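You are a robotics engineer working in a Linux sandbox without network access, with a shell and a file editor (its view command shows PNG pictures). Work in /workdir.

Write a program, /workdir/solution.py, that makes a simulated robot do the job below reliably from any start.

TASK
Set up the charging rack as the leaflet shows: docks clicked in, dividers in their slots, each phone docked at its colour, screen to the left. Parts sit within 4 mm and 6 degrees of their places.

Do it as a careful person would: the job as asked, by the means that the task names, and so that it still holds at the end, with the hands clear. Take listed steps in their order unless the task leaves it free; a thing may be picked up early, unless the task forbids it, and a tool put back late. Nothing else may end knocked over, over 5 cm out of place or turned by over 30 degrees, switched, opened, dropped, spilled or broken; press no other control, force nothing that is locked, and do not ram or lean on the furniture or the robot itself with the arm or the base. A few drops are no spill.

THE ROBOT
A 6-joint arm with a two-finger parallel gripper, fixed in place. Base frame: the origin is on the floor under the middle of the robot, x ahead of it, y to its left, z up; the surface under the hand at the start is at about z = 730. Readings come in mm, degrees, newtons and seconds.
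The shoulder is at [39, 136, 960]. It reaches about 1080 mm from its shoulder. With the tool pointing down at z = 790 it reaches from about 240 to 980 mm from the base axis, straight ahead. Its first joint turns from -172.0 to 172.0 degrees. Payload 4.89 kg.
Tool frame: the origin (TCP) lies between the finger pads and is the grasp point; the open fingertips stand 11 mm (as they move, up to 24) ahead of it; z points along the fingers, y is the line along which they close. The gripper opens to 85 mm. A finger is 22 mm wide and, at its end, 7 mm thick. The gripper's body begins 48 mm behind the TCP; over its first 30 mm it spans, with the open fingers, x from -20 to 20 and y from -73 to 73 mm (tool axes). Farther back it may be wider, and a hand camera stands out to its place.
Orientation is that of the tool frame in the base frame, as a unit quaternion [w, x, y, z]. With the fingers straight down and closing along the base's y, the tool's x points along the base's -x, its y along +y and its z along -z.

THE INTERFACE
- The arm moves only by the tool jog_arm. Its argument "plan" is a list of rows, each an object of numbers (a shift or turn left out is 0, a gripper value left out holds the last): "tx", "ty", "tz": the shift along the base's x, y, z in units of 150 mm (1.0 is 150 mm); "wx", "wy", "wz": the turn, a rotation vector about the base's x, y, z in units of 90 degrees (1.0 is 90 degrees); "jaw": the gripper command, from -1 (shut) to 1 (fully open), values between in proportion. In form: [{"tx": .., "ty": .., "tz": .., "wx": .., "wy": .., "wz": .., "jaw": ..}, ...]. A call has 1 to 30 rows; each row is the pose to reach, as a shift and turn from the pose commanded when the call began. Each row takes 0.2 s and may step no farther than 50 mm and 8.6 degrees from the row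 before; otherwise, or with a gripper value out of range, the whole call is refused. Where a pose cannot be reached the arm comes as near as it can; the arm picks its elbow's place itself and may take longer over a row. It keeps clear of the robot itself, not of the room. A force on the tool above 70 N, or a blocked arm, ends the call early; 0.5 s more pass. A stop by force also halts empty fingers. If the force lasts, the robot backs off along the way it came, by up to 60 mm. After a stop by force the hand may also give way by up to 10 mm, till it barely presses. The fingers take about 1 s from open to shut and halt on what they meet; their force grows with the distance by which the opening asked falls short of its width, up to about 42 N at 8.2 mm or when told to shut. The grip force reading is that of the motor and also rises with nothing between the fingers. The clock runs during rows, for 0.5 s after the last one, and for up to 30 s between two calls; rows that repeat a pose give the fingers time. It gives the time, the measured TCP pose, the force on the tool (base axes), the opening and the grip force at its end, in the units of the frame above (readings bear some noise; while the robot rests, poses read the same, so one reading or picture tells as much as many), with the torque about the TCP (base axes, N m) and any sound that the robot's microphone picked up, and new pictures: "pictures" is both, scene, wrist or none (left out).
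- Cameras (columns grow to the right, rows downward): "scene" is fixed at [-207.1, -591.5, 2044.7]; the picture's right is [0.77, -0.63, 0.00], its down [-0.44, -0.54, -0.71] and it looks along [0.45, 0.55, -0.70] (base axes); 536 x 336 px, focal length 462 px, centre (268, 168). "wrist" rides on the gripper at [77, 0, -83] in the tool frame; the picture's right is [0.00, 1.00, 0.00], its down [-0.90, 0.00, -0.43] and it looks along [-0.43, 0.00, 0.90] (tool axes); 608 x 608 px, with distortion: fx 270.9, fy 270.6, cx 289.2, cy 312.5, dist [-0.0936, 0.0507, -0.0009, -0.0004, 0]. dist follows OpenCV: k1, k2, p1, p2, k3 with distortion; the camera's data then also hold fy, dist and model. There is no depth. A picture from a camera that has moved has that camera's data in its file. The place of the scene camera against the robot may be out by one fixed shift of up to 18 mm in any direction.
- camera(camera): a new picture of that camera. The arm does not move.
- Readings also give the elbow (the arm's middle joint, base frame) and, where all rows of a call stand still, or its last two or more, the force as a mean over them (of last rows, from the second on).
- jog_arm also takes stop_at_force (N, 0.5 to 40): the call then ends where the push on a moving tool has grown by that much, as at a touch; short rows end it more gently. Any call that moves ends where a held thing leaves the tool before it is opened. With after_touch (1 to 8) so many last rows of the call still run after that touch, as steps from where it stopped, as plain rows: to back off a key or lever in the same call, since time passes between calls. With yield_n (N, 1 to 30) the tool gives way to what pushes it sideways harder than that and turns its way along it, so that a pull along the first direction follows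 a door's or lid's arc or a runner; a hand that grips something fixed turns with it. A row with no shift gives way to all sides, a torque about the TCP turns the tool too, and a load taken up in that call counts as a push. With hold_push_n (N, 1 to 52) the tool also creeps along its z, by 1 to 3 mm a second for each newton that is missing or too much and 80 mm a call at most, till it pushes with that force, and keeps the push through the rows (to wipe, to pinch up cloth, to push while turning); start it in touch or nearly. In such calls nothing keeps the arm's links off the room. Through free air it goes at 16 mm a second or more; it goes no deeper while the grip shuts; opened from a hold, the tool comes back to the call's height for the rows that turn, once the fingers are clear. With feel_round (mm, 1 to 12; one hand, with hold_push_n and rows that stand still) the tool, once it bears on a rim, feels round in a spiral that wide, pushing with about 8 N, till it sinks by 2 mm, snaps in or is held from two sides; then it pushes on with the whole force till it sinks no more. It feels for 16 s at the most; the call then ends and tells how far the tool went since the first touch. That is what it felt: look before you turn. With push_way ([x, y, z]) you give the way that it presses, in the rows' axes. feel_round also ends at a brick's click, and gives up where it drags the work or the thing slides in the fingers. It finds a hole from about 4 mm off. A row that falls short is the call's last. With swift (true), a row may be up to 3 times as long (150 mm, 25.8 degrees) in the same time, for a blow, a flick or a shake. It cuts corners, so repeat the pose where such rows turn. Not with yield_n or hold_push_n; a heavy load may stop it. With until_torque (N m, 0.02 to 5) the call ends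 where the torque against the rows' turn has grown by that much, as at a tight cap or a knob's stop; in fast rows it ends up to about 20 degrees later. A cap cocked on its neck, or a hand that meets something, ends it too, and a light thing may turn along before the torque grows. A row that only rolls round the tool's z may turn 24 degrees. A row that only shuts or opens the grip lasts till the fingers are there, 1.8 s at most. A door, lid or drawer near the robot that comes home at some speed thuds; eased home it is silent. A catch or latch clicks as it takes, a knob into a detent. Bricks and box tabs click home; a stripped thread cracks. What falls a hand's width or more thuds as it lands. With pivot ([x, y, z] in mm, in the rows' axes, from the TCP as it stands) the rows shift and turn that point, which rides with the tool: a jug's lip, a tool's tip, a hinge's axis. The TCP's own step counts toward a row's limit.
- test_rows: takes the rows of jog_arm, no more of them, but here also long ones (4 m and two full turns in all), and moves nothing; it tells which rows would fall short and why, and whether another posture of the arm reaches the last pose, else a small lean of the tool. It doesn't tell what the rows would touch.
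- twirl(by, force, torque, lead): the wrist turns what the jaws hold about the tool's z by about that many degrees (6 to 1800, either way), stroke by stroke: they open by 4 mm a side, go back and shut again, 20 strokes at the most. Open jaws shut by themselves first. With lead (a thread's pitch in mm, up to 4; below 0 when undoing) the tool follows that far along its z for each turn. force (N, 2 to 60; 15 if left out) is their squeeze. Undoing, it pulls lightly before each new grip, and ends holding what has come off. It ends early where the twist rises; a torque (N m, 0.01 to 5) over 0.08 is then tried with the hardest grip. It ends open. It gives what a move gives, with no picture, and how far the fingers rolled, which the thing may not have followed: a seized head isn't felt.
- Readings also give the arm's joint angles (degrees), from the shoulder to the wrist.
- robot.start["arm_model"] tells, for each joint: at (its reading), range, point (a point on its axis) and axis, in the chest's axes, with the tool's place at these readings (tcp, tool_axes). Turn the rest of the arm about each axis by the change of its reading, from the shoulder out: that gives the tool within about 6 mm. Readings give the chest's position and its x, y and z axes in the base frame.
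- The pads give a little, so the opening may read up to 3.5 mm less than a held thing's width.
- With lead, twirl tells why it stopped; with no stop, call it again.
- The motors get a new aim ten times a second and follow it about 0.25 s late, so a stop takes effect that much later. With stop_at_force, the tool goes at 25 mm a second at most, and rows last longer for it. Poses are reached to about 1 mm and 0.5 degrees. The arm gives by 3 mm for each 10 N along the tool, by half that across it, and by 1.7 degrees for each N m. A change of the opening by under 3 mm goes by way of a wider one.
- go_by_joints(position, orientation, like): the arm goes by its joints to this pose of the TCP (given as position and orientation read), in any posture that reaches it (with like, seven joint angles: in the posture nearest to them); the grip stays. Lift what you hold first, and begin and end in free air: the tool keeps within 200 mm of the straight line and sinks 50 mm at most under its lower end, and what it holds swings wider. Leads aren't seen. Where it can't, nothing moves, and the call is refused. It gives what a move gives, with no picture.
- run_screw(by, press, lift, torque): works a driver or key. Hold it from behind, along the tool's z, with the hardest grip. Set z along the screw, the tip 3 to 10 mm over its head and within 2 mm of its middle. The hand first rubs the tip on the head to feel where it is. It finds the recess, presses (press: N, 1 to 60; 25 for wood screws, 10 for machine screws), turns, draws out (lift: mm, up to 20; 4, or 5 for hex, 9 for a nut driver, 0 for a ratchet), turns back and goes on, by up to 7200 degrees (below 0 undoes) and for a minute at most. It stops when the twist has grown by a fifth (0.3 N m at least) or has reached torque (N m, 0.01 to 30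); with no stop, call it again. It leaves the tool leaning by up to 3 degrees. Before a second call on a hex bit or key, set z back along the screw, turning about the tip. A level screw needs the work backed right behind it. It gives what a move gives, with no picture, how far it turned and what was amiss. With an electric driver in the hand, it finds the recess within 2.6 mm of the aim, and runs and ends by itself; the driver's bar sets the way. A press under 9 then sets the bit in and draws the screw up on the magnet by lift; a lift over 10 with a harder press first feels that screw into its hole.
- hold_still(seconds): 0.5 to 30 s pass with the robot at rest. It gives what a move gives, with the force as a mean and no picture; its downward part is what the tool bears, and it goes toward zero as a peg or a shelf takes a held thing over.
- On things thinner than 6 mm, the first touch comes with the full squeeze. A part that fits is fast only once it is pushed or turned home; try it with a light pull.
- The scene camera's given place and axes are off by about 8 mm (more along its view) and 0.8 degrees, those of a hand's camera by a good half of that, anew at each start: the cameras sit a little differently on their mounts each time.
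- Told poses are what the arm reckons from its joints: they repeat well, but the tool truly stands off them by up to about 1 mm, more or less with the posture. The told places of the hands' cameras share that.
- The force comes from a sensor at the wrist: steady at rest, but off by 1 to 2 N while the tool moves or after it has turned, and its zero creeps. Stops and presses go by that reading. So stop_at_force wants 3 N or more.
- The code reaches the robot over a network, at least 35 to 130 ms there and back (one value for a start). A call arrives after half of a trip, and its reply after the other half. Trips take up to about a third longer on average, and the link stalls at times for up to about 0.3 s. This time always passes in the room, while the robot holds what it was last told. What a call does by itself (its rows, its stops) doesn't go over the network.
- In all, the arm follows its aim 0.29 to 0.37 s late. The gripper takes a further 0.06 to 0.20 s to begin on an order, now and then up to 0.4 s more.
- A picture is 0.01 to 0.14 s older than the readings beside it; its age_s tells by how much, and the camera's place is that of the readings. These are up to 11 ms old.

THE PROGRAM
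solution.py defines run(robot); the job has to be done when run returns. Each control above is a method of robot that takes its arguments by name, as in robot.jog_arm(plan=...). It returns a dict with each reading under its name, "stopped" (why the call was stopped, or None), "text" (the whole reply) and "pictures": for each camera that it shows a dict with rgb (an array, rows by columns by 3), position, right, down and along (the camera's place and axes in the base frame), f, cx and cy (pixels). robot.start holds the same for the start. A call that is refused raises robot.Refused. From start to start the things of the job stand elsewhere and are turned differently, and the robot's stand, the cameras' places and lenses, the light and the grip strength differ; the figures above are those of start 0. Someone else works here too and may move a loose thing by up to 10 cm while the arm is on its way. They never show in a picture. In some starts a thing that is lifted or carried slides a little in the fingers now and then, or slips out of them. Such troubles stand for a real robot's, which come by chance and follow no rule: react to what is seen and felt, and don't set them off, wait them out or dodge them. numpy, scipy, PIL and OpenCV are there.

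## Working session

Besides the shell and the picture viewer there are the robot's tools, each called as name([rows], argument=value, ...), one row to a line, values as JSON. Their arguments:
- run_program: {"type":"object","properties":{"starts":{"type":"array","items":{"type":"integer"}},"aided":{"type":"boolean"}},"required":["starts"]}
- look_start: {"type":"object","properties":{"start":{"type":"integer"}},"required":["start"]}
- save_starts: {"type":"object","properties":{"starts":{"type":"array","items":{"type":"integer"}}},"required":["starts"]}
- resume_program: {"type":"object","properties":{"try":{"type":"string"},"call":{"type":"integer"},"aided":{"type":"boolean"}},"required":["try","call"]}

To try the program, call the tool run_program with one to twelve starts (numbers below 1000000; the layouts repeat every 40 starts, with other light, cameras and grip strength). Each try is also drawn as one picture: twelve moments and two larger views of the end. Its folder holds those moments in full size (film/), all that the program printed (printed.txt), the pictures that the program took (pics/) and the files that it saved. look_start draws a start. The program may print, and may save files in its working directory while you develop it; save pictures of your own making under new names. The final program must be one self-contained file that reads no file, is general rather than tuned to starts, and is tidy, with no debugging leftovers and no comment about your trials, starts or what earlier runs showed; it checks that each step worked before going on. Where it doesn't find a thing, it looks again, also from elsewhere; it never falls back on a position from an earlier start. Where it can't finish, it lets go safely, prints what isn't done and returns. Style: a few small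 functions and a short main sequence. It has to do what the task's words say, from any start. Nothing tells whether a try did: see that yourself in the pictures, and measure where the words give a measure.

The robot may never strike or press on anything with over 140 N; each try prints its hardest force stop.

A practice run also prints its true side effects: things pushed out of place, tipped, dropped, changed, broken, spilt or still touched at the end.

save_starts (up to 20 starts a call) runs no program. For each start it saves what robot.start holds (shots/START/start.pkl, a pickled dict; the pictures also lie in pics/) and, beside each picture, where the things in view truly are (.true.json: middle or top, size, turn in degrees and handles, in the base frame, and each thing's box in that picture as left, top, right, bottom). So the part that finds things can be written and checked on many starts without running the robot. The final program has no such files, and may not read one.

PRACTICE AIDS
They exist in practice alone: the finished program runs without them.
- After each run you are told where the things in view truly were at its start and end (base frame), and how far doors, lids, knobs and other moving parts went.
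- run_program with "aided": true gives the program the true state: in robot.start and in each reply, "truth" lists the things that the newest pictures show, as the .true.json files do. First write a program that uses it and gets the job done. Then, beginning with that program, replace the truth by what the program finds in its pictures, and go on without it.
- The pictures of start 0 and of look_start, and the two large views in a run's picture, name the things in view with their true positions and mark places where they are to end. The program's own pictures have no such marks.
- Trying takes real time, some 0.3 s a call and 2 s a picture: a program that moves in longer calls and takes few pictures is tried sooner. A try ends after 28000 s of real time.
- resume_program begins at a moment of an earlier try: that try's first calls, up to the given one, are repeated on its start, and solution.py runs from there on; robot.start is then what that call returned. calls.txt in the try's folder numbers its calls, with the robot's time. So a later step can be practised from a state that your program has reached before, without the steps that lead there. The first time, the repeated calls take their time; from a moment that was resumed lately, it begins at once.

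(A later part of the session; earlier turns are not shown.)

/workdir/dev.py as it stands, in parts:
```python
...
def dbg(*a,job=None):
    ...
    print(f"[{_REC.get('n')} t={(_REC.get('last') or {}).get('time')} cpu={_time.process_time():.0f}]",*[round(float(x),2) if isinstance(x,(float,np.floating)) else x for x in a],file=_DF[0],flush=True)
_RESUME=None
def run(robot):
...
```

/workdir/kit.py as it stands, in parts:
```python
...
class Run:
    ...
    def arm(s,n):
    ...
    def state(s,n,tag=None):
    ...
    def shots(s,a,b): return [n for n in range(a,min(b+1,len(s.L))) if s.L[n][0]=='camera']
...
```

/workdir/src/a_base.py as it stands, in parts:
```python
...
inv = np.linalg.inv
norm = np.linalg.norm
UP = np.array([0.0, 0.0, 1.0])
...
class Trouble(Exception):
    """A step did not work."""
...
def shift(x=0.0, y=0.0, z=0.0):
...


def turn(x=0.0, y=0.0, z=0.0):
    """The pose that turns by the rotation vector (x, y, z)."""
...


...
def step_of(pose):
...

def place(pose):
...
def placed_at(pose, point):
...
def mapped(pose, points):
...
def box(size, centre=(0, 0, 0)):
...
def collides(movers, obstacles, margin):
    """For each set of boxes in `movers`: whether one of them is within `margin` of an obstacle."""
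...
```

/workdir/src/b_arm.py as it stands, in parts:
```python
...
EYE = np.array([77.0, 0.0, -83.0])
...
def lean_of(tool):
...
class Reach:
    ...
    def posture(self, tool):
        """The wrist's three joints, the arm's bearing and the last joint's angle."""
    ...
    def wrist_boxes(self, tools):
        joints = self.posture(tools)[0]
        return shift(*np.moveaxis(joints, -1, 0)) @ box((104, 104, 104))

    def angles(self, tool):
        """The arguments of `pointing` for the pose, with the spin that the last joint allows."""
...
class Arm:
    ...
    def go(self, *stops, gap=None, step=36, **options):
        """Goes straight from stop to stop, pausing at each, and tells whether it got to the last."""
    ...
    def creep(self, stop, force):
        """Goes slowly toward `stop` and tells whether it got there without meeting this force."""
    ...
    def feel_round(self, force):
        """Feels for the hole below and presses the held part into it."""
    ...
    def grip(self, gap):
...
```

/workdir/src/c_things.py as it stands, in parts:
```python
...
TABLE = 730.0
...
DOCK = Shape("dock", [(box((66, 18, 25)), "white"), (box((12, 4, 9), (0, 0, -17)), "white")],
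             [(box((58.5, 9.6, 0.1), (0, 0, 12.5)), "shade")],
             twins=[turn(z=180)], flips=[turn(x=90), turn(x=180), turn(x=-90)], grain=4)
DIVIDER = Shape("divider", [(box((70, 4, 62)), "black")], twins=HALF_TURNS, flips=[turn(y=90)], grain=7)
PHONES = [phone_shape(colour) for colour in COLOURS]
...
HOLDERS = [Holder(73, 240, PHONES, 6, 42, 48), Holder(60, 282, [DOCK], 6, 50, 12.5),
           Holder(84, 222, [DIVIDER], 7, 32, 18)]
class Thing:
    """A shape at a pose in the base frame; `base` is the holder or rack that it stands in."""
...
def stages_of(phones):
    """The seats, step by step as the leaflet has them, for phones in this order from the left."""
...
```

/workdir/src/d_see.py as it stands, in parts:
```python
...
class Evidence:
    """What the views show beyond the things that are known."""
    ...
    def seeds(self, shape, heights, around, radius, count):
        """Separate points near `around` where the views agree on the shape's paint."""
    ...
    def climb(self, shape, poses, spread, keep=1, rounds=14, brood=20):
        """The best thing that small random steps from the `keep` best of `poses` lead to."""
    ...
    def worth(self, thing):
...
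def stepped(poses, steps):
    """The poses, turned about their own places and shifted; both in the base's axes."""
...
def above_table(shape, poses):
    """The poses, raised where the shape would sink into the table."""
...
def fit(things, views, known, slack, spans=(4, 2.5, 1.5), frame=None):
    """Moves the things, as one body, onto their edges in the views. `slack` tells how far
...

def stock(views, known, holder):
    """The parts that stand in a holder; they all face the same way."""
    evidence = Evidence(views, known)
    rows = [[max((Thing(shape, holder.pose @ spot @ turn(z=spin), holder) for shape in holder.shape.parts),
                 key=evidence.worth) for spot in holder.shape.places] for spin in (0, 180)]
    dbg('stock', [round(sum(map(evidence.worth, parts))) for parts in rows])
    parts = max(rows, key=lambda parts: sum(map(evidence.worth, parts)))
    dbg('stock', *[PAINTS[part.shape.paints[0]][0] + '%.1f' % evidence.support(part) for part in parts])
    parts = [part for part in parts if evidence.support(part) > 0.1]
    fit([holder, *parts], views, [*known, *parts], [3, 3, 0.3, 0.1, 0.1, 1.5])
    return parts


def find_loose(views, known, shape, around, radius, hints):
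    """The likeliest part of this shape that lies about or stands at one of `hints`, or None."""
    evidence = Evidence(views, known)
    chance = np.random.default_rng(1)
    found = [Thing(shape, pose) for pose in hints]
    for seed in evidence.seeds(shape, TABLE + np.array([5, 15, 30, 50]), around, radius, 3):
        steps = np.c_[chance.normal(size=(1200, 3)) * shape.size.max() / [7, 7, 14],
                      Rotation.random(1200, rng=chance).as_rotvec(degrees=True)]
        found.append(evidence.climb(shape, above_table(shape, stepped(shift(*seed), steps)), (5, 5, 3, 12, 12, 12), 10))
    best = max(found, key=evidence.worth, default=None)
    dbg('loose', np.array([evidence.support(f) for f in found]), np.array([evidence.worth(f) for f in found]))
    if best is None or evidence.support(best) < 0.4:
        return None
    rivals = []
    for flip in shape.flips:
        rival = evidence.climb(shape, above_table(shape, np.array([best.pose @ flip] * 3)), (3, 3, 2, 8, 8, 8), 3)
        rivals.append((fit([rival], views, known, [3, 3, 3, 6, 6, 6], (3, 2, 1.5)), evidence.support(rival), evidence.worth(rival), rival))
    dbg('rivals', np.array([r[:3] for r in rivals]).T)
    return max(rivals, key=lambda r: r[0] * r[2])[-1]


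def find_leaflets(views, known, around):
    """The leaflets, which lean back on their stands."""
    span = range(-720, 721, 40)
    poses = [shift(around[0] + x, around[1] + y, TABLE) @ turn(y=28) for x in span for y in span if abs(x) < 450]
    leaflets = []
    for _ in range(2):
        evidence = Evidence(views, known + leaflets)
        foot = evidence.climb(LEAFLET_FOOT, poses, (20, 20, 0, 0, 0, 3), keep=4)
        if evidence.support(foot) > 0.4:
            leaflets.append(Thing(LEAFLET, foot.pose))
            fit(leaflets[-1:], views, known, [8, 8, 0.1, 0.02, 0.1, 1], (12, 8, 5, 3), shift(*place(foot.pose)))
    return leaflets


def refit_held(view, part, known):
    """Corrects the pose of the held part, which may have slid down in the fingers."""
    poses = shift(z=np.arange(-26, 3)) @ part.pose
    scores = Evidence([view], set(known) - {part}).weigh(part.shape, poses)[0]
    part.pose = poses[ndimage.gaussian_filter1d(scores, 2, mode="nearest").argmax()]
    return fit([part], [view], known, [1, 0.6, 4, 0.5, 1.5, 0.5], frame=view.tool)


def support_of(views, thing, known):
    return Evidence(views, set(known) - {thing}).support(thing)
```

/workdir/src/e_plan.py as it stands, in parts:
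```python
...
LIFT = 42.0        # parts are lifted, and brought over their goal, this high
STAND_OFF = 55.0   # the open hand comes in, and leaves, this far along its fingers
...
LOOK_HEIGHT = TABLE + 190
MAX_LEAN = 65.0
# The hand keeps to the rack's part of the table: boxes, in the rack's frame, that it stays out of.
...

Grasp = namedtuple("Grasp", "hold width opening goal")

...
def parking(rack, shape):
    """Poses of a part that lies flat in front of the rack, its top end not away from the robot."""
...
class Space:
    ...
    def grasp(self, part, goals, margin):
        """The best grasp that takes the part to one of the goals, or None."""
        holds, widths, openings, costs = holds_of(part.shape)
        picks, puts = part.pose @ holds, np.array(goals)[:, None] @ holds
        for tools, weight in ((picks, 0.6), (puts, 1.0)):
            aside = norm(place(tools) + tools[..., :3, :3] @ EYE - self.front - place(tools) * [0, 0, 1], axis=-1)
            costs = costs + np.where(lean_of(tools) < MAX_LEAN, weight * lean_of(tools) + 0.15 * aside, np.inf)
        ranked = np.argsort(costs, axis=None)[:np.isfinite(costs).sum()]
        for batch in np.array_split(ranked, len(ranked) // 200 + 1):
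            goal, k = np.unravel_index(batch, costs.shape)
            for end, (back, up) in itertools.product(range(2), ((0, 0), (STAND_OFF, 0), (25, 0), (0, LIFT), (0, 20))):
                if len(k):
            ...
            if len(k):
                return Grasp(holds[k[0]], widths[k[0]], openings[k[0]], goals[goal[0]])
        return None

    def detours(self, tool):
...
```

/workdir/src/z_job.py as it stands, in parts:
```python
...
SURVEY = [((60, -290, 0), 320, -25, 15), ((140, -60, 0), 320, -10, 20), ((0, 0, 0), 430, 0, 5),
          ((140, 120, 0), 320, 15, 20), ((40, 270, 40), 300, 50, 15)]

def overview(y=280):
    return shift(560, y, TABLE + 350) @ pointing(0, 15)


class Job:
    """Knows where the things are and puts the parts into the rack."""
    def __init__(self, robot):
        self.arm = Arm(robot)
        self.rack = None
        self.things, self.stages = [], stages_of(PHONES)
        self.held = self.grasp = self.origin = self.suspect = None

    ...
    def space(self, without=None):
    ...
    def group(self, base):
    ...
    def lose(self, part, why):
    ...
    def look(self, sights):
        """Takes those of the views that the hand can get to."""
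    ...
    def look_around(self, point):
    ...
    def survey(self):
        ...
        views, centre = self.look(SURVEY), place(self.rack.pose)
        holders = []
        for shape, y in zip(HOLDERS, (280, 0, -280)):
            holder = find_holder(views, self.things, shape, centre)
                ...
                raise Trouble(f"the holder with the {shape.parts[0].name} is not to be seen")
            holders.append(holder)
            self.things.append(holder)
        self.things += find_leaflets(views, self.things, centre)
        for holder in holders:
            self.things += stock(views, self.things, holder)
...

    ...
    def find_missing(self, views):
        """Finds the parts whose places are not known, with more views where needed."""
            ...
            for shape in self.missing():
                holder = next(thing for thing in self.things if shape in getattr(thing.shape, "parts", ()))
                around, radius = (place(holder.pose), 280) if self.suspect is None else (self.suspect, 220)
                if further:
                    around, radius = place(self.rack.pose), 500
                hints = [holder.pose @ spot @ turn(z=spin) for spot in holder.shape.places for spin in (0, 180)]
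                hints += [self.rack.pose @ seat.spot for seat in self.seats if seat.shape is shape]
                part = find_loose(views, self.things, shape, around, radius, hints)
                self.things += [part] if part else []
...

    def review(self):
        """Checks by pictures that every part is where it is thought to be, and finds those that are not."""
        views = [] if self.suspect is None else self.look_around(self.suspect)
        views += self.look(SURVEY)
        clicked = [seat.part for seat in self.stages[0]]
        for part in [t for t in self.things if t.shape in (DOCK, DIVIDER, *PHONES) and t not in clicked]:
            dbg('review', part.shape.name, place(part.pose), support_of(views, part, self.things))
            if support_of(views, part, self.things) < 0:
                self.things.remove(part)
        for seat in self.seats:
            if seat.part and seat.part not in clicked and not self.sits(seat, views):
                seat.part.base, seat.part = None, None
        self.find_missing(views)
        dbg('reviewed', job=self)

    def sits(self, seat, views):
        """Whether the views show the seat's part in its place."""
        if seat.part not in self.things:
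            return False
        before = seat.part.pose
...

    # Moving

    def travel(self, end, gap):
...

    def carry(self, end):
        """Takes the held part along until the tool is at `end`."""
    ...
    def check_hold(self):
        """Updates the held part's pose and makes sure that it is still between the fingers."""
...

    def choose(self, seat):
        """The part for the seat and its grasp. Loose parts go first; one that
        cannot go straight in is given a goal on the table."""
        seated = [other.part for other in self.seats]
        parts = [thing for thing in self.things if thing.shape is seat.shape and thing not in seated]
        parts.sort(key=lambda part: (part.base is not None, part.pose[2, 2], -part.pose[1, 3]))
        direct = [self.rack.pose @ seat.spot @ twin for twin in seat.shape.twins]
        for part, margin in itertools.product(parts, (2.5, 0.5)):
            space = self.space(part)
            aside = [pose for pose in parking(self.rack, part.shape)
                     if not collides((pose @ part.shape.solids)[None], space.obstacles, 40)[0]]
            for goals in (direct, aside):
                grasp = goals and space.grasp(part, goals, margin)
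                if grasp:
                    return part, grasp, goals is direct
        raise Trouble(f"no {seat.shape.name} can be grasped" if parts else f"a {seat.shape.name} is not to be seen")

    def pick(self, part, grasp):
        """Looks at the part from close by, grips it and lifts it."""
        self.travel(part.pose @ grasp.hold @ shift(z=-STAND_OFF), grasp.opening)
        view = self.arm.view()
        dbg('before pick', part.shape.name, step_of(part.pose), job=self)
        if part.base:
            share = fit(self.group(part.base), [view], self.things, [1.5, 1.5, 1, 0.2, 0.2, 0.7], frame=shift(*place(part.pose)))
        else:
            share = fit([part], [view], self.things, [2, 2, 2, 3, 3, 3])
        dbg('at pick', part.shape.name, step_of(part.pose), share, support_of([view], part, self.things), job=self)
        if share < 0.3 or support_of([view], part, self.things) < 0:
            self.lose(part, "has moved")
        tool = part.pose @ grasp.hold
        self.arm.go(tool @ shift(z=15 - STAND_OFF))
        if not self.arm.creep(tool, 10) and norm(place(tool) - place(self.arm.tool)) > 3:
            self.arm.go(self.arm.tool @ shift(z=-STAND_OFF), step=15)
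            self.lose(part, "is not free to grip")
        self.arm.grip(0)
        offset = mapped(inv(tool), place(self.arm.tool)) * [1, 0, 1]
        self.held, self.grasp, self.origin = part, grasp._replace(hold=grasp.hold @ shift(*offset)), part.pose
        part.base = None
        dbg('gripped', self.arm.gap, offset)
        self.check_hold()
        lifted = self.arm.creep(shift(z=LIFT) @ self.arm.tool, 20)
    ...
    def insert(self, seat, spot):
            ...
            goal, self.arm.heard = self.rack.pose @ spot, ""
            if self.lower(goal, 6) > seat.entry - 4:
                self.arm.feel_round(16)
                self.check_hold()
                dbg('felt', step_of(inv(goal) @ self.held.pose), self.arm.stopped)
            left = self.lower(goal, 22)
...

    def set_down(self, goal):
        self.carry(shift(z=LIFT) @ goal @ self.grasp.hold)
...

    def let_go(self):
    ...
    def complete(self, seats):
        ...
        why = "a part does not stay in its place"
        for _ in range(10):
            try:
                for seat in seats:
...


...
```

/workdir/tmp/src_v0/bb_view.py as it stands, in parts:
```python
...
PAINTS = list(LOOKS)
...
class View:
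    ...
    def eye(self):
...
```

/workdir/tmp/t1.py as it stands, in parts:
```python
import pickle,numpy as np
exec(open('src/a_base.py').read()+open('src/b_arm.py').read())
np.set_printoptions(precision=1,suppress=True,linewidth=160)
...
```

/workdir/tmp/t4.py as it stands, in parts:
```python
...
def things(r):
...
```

View /workdir/tmp/m.png

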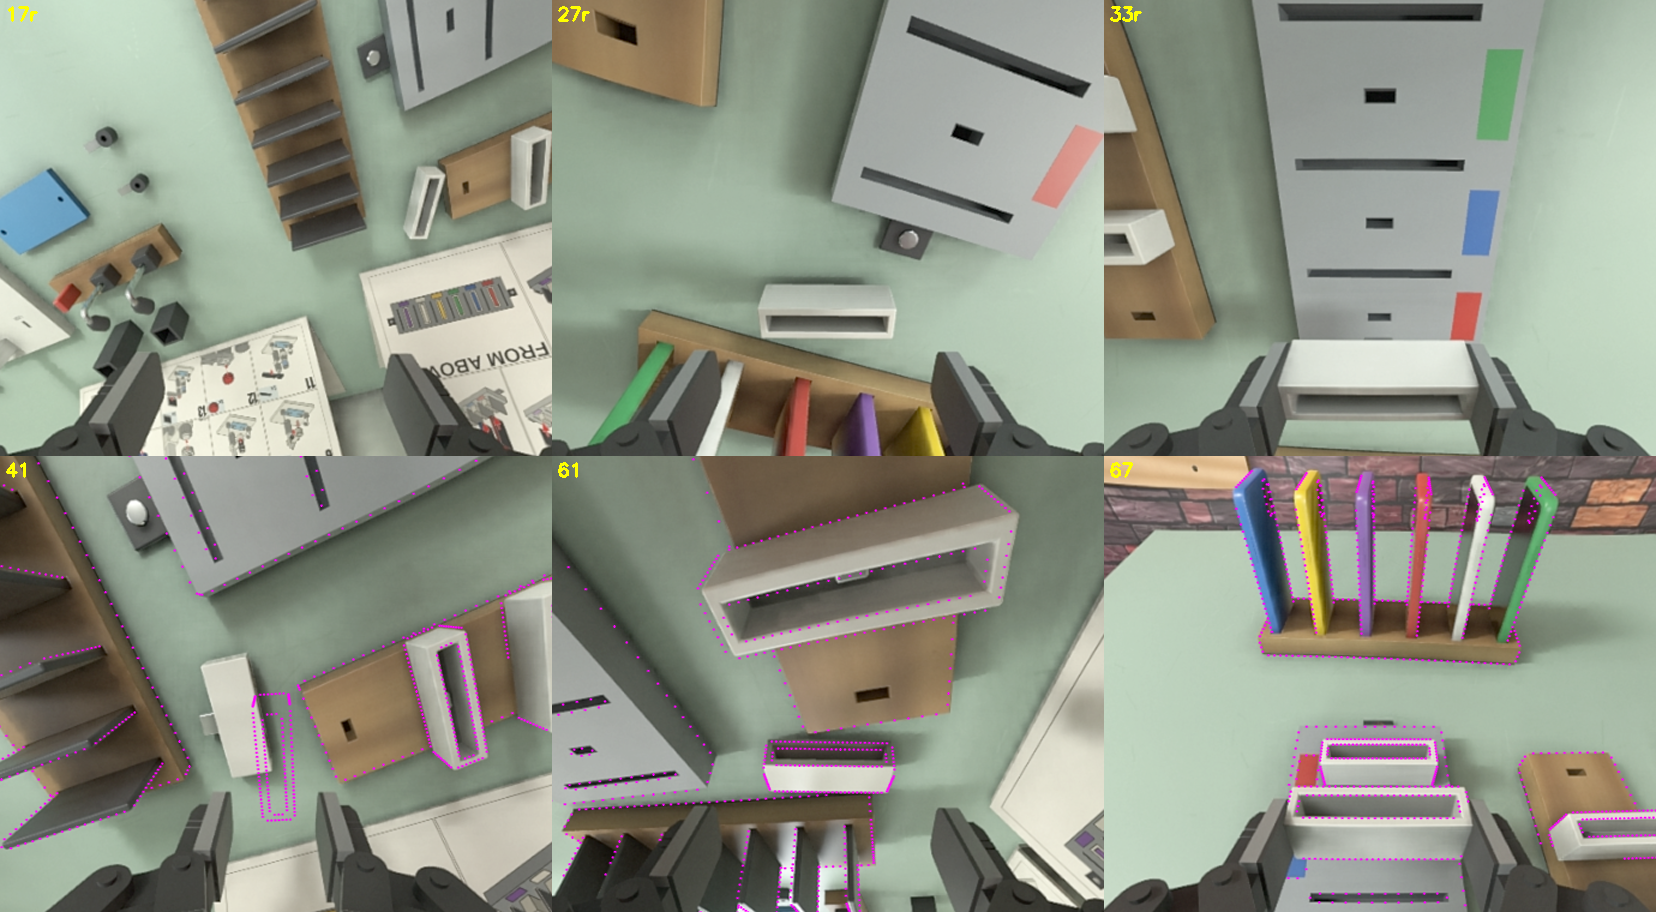

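```bash
cd /workdir && python - <<'E'
p='src/b_arm.py'; t=open(p).read()
t=t.replace('''        joints = self.posture(tools)[0]
        return shift(*np.moveaxis(joints, -1, 0)) @ box((104, 104, 104))
''','''        joints = self.posture(tools)[0]
        return shift(*np.moveaxis(joints, -1, 0)) @ np.array([box([size] * 3) for size in (110, 116, 150)])
''')
open(p,'w').write(t)

p='src/d_see.py'; t=open(p).read()
a=t.index('def stock('); b=t.index('def find_leaflets(')
t=t[:a]+'''def stock(views, known, holder):
    """The parts that stand in a holder. They all face one way; the holder's frame is turned to it."""
    evidence = Evidence(views, known)
    options = [(pose, [max((Thing(shape, pose @ spot, holder) for shape in holder.shape.parts), key=evidence.worth)
                       for spot in holder.shape.places]) for pose in holder.pose @ turn(z=[0, 180])]
    dbg('stock', [round(sum(map(evidence.worth, parts))) for _, parts in options])
    holder.pose, parts = max(options, key=lambda option: sum(map(evidence.worth, option[1])))
    dbg('stock', *[PAINTS[part.shape.paints[0]][0] + '%.1f' % evidence.support(part) for part in parts])
    parts = [part for part in parts if evidence.support(part) > 0.1]
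    fit([holder, *parts], views, [*known, *parts], [3, 3, 0.3, 0.1, 0.1, 1.5])
    return parts


def follow_holder(views, known, group):
    """Moves a holder and the parts in it to where the views show them."""
    evidence, holder = Evidence(views, set(known) - set(group)), group[0]
    span = range(-120, 121, 20)
    poses = [shift(x, y) @ holder.pose @ turn(z=spin) for x in span for y in span for spin in (-30, -15, 0, 15, 30)]
    starts = [thing.pose for thing in group]
    options = []
    for pose in (holder.pose, evidence.climb(holder.shape, poses, (12, 12, 0, 0, 0, 6), keep=3).pose):
        for thing, start in zip(group, starts):
            thing.pose = pose @ inv(starts[0]) @ start
        fit([holder], views, known, [4, 6, 0.1, 0.05, 0.05, 2], (10, 6, 3, 2))
        options.append(holder.pose @ inv(starts[0]))
    move = max([np.eye(4), *options], key=lambda move: sum(
        evidence.worth(Thing(thing.shape, move @ start)) for thing, start in zip(group, starts)))
    for thing, start in zip(group, starts):
        thing.pose = move @ start
    dbg('followed', step_of(inv(starts[0]) @ holder.pose))


def levelled(shape, pose):
    """The pose, tipped so that one of its axes is upright, and on the table if it is nearly there."""
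    axis = np.abs(pose[2, :3]).argmax()
    tip = Rotation.align_vectors([UP], [pose[:3, axis] * np.sign(pose[2, axis])])[0]
    pose = placed_at(turn(*tip.as_rotvec(degrees=True)) @ pose, place(pose))
    height = mapped(pose, shape.corners)[:, 2].min() - TABLE
    return shift(z=-height) @ pose if height < 7 else pose


def fit_loose(part, views, known, tilt):
    """Fits a part that lies about; `tilt` tells how far it may be turned unless it lies level."""
    level = np.abs(part.pose[2, :3]).max() > 0.9999
    slack = [3, 3, 0.3, 0.03, 0.03, 4] if level else [2, 2, 2, tilt, tilt, tilt]
    return fit([part], views, known, slack, frame=shift(*place(part.pose)))


def find_loose(views, known, shape, around, radius, hints):
    """The likeliest part of this shape: one of `hints` or one that lies about. None if there is none."""
    evidence = Evidence(views, known)
    chance = np.random.default_rng(1)
    found = []
    for seed in evidence.seeds(shape, TABLE + np.array([5, 15, 30, 50]), around, radius, 3):
        steps = np.c_[chance.normal(size=(1200, 3)) * shape.size.max() / [7, 7, 14],
                      Rotation.random(1200, rng=chance).as_rotvec(degrees=True)]
        found.append(evidence.climb(shape, above_table(shape, stepped(shift(*seed), steps)), (5, 5, 3, 12, 12, 12), 10))
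    best = max([*hints, *found], key=lambda part: evidence.worth(part) * (1.2 if part in hints else 1))
    dbg('loose', evidence.support(best), evidence.worth(best), np.array([evidence.support(f) for f in found]), np.array([evidence.worth(f) for f in found]))
    if evidence.support(best) < 0.4:
        return None
    if best in hints:
        return best
    merits = {}
    for flip in shape.flips:
        free = evidence.climb(shape, above_table(shape, np.array([best.pose @ flip] * 3)), (3, 3, 2, 8, 8, 8), 3)
        for rival, bonus in ((Thing(shape, levelled(shape, free.pose)), 1.15), (free, 1.0)):
            merits[rival] = bonus * fit_loose(rival, views, known, 6) * evidence.worth(rival)
    dbg('rivals', np.array(list(merits.values())).round())
    return max(merits, key=merits.get)


'''+t[b:]
a=t.index('def refit_held('); b=t.index('def support_of(')
t=t[:a]+'''def refit_held(view, part, known):
    """Corrects the pose of the upright held part if it has clearly shifted or turned between the pads."""
    before, foot = part.pose, shift(z=-part.shape.size[2] / 2)
    across = np.abs(view.tool[:3, 1] @ before[:3, :3]).round()
    slack = np.r_[(1 - across) * [2.5, 2.5, 0.3], across * 4] + 0.1
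    share = fit([part], [view], known, slack, (5, 3, 1.5), before @ foot)
    off = step_of(inv(before @ foot) @ part.pose @ foot)
    dbg('held', share, off)
    if share < 0.4 or (norm(off[:2]) < 2.5 and norm(off[3:]) < 4):
        part.pose = before


'''+t[b:]
open(p,'w').write(t)

p='src/e_plan.py'; t=open(p).read()
t=t.replace('MAX_LEAN = 65.0','MAX_LEAN = 62.0')
t=t.replace('"hold width opening goal")','"hold width opening goal cost")')
t=t.replace('''        for tools, weight in ((picks, 0.6), (puts, 1.0)):
            aside = norm(place(tools) + tools[..., :3, :3] @ EYE - self.front - place(tools) * [0, 0, 1], axis=-1)
            costs = costs + np.where(lean_of(tools) < MAX_LEAN, weight * lean_of(tools) + 0.15 * aside, np.inf)
''','''        for tools in (picks, puts):
            lean, camera = lean_of(tools), place(tools) + tools[..., :3, :3] @ EYE
            away = norm((camera - self.front)[..., :2], axis=-1)
            costs = costs + np.where(lean < MAX_LEAN, 0.4 * lean + lean ** 2 / 70 + 0.15 * away, np.inf)
''')
t=t.replace("goals[goal[0]])\n        return None\n",'''goals[goal[0]], costs[goal[0], k[0]])
        return None

    def parking_grasp(self, part, rack, goals, margin):
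        """The grasp that lays the part on the table where it can best be gripped anew for one of the goals."""
        spots = [pose for pose in parking(rack, part.shape)
                 if not collides((pose @ part.shape.solids)[None], self.obstacles, 40)[0]]
        onward = [(self.grasp(Thing(part.shape, spot), goals, margin), spot) for spot in spots]
        ranked = sorted((pair for pair in onward if pair[0]), key=lambda pair: pair[0].cost)
        return next(filter(None, (self.grasp(part, [spot], margin) for _, spot in ranked)), None)
''')
open(p,'w').write(t)

p='src/z_job.py'; t=open(p).read()
t=t.replace('''

def overview(''','''ROUNDS = 10


def overview(''')
t=t.replace("range(10):\n            try:","range(ROUNDS):\n            try:")
t=t.replace('''        self.things, self.stages = [], stages_of(PHONES)
''','''        self.things, self.holders, self.stages = [], [], stages_of(PHONES)
''')
t=t.replace("        holders = []\n","").replace("            holders.append(holder)","            self.holders.append(holder)").replace("for holder in holders:","for holder in self.holders:")
t=t.replace('''                holder = next(thing for thing in self.things if shape in getattr(thing.shape, "parts", ()))
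''','''                holder = next(holder for holder in self.holders if shape in holder.shape.parts)
''')
t=t.replace('''                hints = [holder.pose @ spot @ turn(z=spin) for spot in holder.shape.places for spin in (0, 180)]
                hints += [self.rack.pose @ seat.spot for seat in self.seats if seat.shape is shape]
''','''                hints = [Thing(shape, holder.pose @ spot, holder) for spot in holder.shape.places]
                hints += [Thing(shape, self.rack.pose @ seat.spot, self.rack)
                          for seat in self.seats if seat.shape is shape]
''')
a=t.index('    def review('); b=t.index('    # Moving')
t=t[:a]+'''    def review(self):
        """Checks by pictures that every part is where it is thought to be, and finds those that are not."""
        views = self.look(SURVEY)
        if self.suspect is not None:
            for holder in self.holders:
                follow_holder(views, self.things, self.group(holder))
            views += self.look_around(self.suspect)
        clicked = [seat.part for seat in self.stages[0]]
        for part in [t for t in self.things if t.shape in (DOCK, DIVIDER, *PHONES) and t not in clicked]:
            support = support_of(views, part, self.things)
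            dbg('review', part.shape.name, place(part.pose), support)
            if support < (0 if part.base else 0.5):
                self.things.remove(part)
        for seat in self.seats:
            seat.part = seat.part if seat.part in self.things else None
        self.find_missing(views)
        dbg('reviewed', job=self)

'''+t[b:]
a=t.index('    def choose('); b=t.index('    def set_down(')
t=t[:a]+'''    def choose(self, seat):
        """The part for the seat, its grasp, and whether that takes it straight in. Loose parts go first."""
        seated = [other.part for other in self.seats]
        parts = [thing for thing in self.things if thing.shape is seat.shape and thing not in seated]
        parts.sort(key=lambda part: (part.base in self.holders, -part.pose[1, 3]))
        goals = [self.rack.pose @ seat.spot @ twin for twin in seat.shape.twins]
        for part, margin in itertools.product(parts, (2.5, 0.5)):
            direct = self.space(part).grasp(part, goals, margin)
            grasp = direct or self.space(part).parking_grasp(part, self.rack, goals, margin)
            if grasp:
                return part, grasp, direct is not None
        raise Trouble(f"no {seat.shape.name} can be grasped" if parts else f"a {seat.shape.name} is not to be seen")

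    def confirm(self, part):
        """Corrects the part's pose by a close look."""
        view = self.arm.view()
        dbg('before pick', part.shape.name, step_of(part.pose), job=self)
        if part.base:
            slack, frame = [1.5, 1.5, 0.7, 0.05, 0.05, 0.7], shift(*place(part.pose))
            share = fit(self.group(part.base), [view], self.things, slack, frame=frame)
        else:
            share = fit_loose(part, [view], self.things, 0.7)
        support = support_of([view], part, self.things)
        dbg('at pick', part.shape.name, step_of(part.pose), share, support, job=self)
        if part.base and share < 0.3:
            self.suspect = place(part.pose)
            raise Trouble(f"the {part.base.shape.name} has moved")
        if share < 0.3 or support < 0:
            self.lose(part, "has moved")

    def pick(self, part, grasp):
        """Grips the part and lifts it."""
        self.travel(part.pose @ grasp.hold @ shift(z=-STAND_OFF), grasp.opening)
        self.confirm(part)
        tool = part.pose @ grasp.hold
        self.arm.go(tool @ shift(z=20 - STAND_OFF))
        if not self.arm.creep(tool, 10) and norm(place(tool) - place(self.arm.tool)) > 3:
            self.arm.go(self.arm.tool @ shift(z=-STAND_OFF), step=15)
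            self.lose(part, "is not free to grip")
        self.arm.grip(grasp.width - 10)
        offset = mapped(inv(tool), place(self.arm.tool)) * [1, 0, 1]
        self.held, self.grasp, self.origin = part, grasp._replace(hold=grasp.hold @ shift(*offset)), part.pose
        part.base = None
        dbg('gripped', self.arm.gap, offset)
        self.check_hold()
        lifted = self.arm.creep(shift(z=LIFT) @ self.arm.tool, 20)
        self.check_hold()
        if not lifted:
            raise Trouble(f"the {part.shape.name} is stuck")

    def correct_hold(self, pose):
        self.held.pose, self.grasp = pose, self.grasp._replace(hold=inv(pose) @ self.arm.tool)

    def lower(self, goal, force):
        """Lowers the held part until it meets this force; gives how high it then is above `goal`."""
        self.arm.creep(shift(z=goal[2, 3] - self.held.pose[2, 3] - 8 - force / 3) @ self.arm.tool, force)
        self.check_hold()
        dbg('lowered', force, step_of(inv(goal) @ self.held.pose), self.arm.heard)
        return self.held.pose[2, 3] - goal[2, 3]

    def line_up(self, spot, entry):
        """Brings the held part over `spot`, a pose in the rack's frame. A touch beside
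        the hole tells how far the part has slid in the fingers, and a close look the rest."""
        beside = shift(y=-8) @ self.rack.pose @ spot
        self.carry(shift(z=LIFT) @ beside @ self.grasp.hold)
        self.correct_hold(shift(z=-self.lower(shift(z=entry) @ beside, 5)) @ self.held.pose)
        self.arm.go(shift(z=12) @ self.arm.tool)
        self.check_hold()
        view = self.arm.view()
        dbg('before hover', step_of(self.rack.pose), job=self)
        refit_held(view, self.held, self.things)
        self.correct_hold(self.held.pose)
        share = fit(self.group(self.rack), [view], self.things, [1.5, 1.5, 0.1, 0.05, 0.05, 0.3], frame=beside)
        dbg('at hover', share, step_of(self.rack.pose), job=self)
        self.arm.go(shift(z=entry + 7) @ self.rack.pose @ spot @ self.grasp.hold)
        self.check_hold()

    def insert(self, seat, spot):
        """Pushes the held part home: a dock until it clicks, the others to their full depth."""
        for force in (15, 20, 25):
            self.line_up(spot, seat.entry)
            goal, self.arm.heard = self.rack.pose @ spot, ""
            if self.lower(goal, 6) > seat.entry - 4:
                self.arm.feel_round(15)
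                self.check_hold()
                dbg('felt', step_of(inv(goal) @ self.held.pose), self.arm.stopped)
            left = self.lower(goal, force)
            if "snap" in self.arm.heard if seat.shape is DOCK else -8 < left < 3:
                seat.part = self.held
                self.let_go()
                seat.part.pose, seat.part.base = goal, self.rack
                return
            self.arm.creep(shift(z=LIFT - left) @ self.arm.tool, 25)
            self.check_hold()
        raise Trouble(f"the {seat.shape.name} does not go in")

'''+t[b:]
t=t.replace('''        self.lower(goal, 6)
        self.let_go()
''','''        self.lower(goal, 6)
        self.held.pose = placed_at(goal, [*place(self.held.pose)[:2], goal[2, 3]])
        self.let_go()
''')
open(p,'w').write(t)
p='dev.py'; t=open(p).read()
t=t.replace("_RESUME=None","ROUNDS=5\n_RESUME=None"); open(p,'w').write(t)
E
./py tmp/p1.py 1 | tail -3 | cut -c1-200
cat > tmp/v.py <<'E'
import os; os.environ['UPTO']='z'
from kit import *
R=Run('011_start120')
T,_,mount,_=R.state(59,'reviewed')
class Rb: start=R.L[0][2]
V=[R.view(n) for n in R.shots(42,59)]
known=[t for t in T if not (t.shape is DOCK and t.base is None)]
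h=[t for t in T if t.shape is HOLDERS[1]][0]
t0=time.time(); d=find_loose(V,known,DOCK,(700,100),220,[Thing(DOCK,h.pose@s,h) for s in h.shape.places]); print(d.pose,time.time()-t0)
for h in [t for t in T if t.shape in HOLDERS]:
    g=[h]+[t for t in T if t.base is h]; mv=shift(40,-50)@shift(*place(h.pose))@turn(z=10)@shift(*-place(h.pose)); p0=h.pose
    for t in g: t.pose=mv@t.pose
    t0=time.time(); follow_holder(V[-5:],T,g); print(step_of(inv(p0)@h.pose),time.time()-t0)
T,_,mount,_=R.state(290,'reviewed')
job=Job(Rb); job.things=T; job.rack=T[0]; job.holders=T[1:4]
dv=[t for t in T if t.shape is DIVIDER]
for s in job.stages[1]:
    s.part=next((t for t in dv if norm(place(t.pose)-place(job.rack.pose@s.spot))<5),None); print(s.part is not None,end=' ')
p=[t for t in dv if t.pose[0,3]<450][0]; p.pose=levelled(DIVIDER,p.pose); print(p.pose)
for s in job.stages[1]:
  if not s.part:
    t0=time.time(); part,g,direct=job.choose(s); print(place(part.pose),direct,g.width,g.opening,place(g.hold),job.arm.reach.angles(part.pose@g.hold),job.arm.reach.angles(g.goal@g.hold),place(g.goal),time.time()-t0)
E
./py tmp/v.py
```

```text
   yellow phone [688. 540. 796.] True 9.0 25.0 [-0.  0. 56.] [77.  0.  0.] [0. 0. 0.] 2 [(688, 540, 895), (642, 345, 895), (620, 187, 960), (730, 187, 920)] 1.1 0.7
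   white phone [810. 511. 796.] True 9.0 25.0 [-2.  0. 57.] [77.  5.  0.] [0. 5. 0.] 2 [(810, 509, 896), (839, 138, 961), (729, 137, 921)] 1.1 0.7
   purple phone [729. 530. 796.] True 9.0 25.0 [-0.  0. 56.] [77.  0.  0.] [0. 0. 0.] 2 [(729, 530, 895), (621, 555, 895), (621, 87, 920), (731, 87, 920)] 1.0 0.7
loose 0.93 9876.9 [0.93 0.77 0.81] [9876.9  1638.01  801.16]
rivals [6598. 5933. 2183. 2342. 6329. 5572. 3166. 4292.]
[[  0.98   0.     0.21 686.3 ]
 [ -0.21   0.     0.98  93.38]
 [ -0.    -1.     0.   738.91]
 [  0.     0.     0.     1.  ]] 16.02600860595703
followed [ 54.41  33.96  -0.    -0.     0.   -10.09]
[ 0.18 -0.04  0.01  0.    0.   -0.09] 1.2298681735992432
followed [-30.28  56.85  -0.01   0.     0.    -9.99]
[-0.06  0.44 -0.    0.    0.    0.01] 1.1510889530181885
followed [ 53.66  34.81  -0.01   0.     0.   -10.12]
[ 0.11 -0.21 -0.01  0.    0.   -0.12] 1.246185064315796
True True True True True False False [[ -0.01   0.    -1.   380.4 ]
 [  1.    -0.    -0.01 270.63]
 [ -0.    -1.    -0.   732.  ]
 [  0.     0.     0.     1.  ]]
[580.24 166.35 776.71] True 4.0 20.0 [-0.    0.   33.38] [-0.74 -0.46  1.86] [-0.44  0.02 -0.01] [579.62 169.15 769.64] 39.90089678764343
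[380.4  270.63 732.  ] True 70.0 85.0 [ -0.   -17.98  -9.09] [  0.34 -40.     0.  ] [89.57 49.99 -0.02] [579.24 119.15 769.65] 0.9490664005279541
```

```bash
cd /workdir && ls && wc -l src/*.py && cat build.py dev.py
```

```text
ba0.py
build.py
dev.py
exp1.py
exp_head.py
geo0.py
kit.py
lib.py
mont.py
pics
pv.py
py
reach0.py
runs
shots
show.py
solution.py
src
start0
tmp
tr.py
  118 src/a_base.py
  155 src/b_arm.py
   99 src/bb_view.py
  124 src/c_things.py
  330 src/d_see.py
  123 src/e_plan.py
  315 src/z_job.py
 1264 total
import sys,glob,re
# usage: build.py [final | dev | exp FILE] [resume_log n]
mode=sys.argv[1] if len(sys.argv)>1 else 'dev'
files=sorted(glob.glob('/workdir/src/*.py'))
rest=sys.argv[2:]
if mode=='exp': files=[f for f in files if not f.endswith('z_job.py') or 'withjob' in open(rest[0]).read()]+[rest[0]]; rest=rest[1:]
t=''.join(open(f).read() for f in files)
if mode=='final':
    t=re.sub(r'(?m)^\s*dbg\(.*\)\n','',t) if False else ''.join(l for l in t.splitlines(True) if not l.lstrip().startswith('dbg('))
else:
    d=open('/workdir/dev.py').read()
    if rest: d=d.replace('_RESUME=None',f'_RESUME=({rest[0]!r},{int(rest[1])})')
    t+=d
open('/workdir/solution.py','w').write(t); print(len(t.splitlines()),'lines')


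# ---------------------------------------------------------------- development wrapper
import pickle as _pickle, time as _time, traceback as _tb, sys as _sys, os as _os
_run = run
class _Recorder:
    def __init__(s, robot, replay=None):
        s.r=robot; s.Refused=robot.Refused; s.replay=replay or []; s.n=0
        s.f=open('log.pkl','wb')
        s.start=s.replay[0][2] if s.replay else robot.start
        _pickle.dump(('start',{},s.start),s.f)
    def __getattr__(s,name):
        def call(**kw):
            s.n+=1
            rep=s.replay[s.n][2] if s.n<len(s.replay) else getattr(s.r,name)(**kw)
            if s.n<len(s.replay) and s.replay[s.n][0]!=name: raise RuntimeError('replay out of step at %d'%s.n)
            _pickle.dump((name,kw,rep),s.f); s.f.flush()
            _REC['last']=rep if 'time' in rep else _REC.get('last'); _REC['n']=s.n
            return rep
        return call
_REC={}
def _load(path):
    out=[]
    with open(path,'rb') as f:
        while True:
            try: out.append(_pickle.load(f))
            except EOFError: return out
_DF=[]
_SF=[]
def dbg(*a,job=None):
    if job is not None:
        if not _SF: _SF.append(open('state.pkl','wb'))
        A=[RACK,DOCK,DIVIDER,LEAFLET,*PHONES,*HOLDERS]; T=job.things
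        _pickle.dump((_REC.get('n'),a[0],job.arm.mount,[(A.index(t.shape),t.pose,T.index(t.base) if t.base in T else None) for t in T],T.index(job.held) if job.held in T else None,job.grasp and tuple(job.grasp)),_SF[0]); _SF[0].flush()
    if not _DF: _DF.append(open(_os.environ.get('DBG','debug.txt'),'w'))
    np.set_printoptions(precision=2,suppress=True,linewidth=200)
    print(f"[{_REC.get('n')} t={(_REC.get('last') or {}).get('time')} cpu={_time.process_time():.0f}]",*[round(float(x),2) if isinstance(x,(float,np.floating)) else x for x in a],file=_DF[0],flush=True)
ROUNDS=5
_RESUME=None
def run(robot):
    replay=_load(_RESUME[0])[:_RESUME[1]+1] if _RESUME else None
    _run(_Recorder(robot,replay))
```

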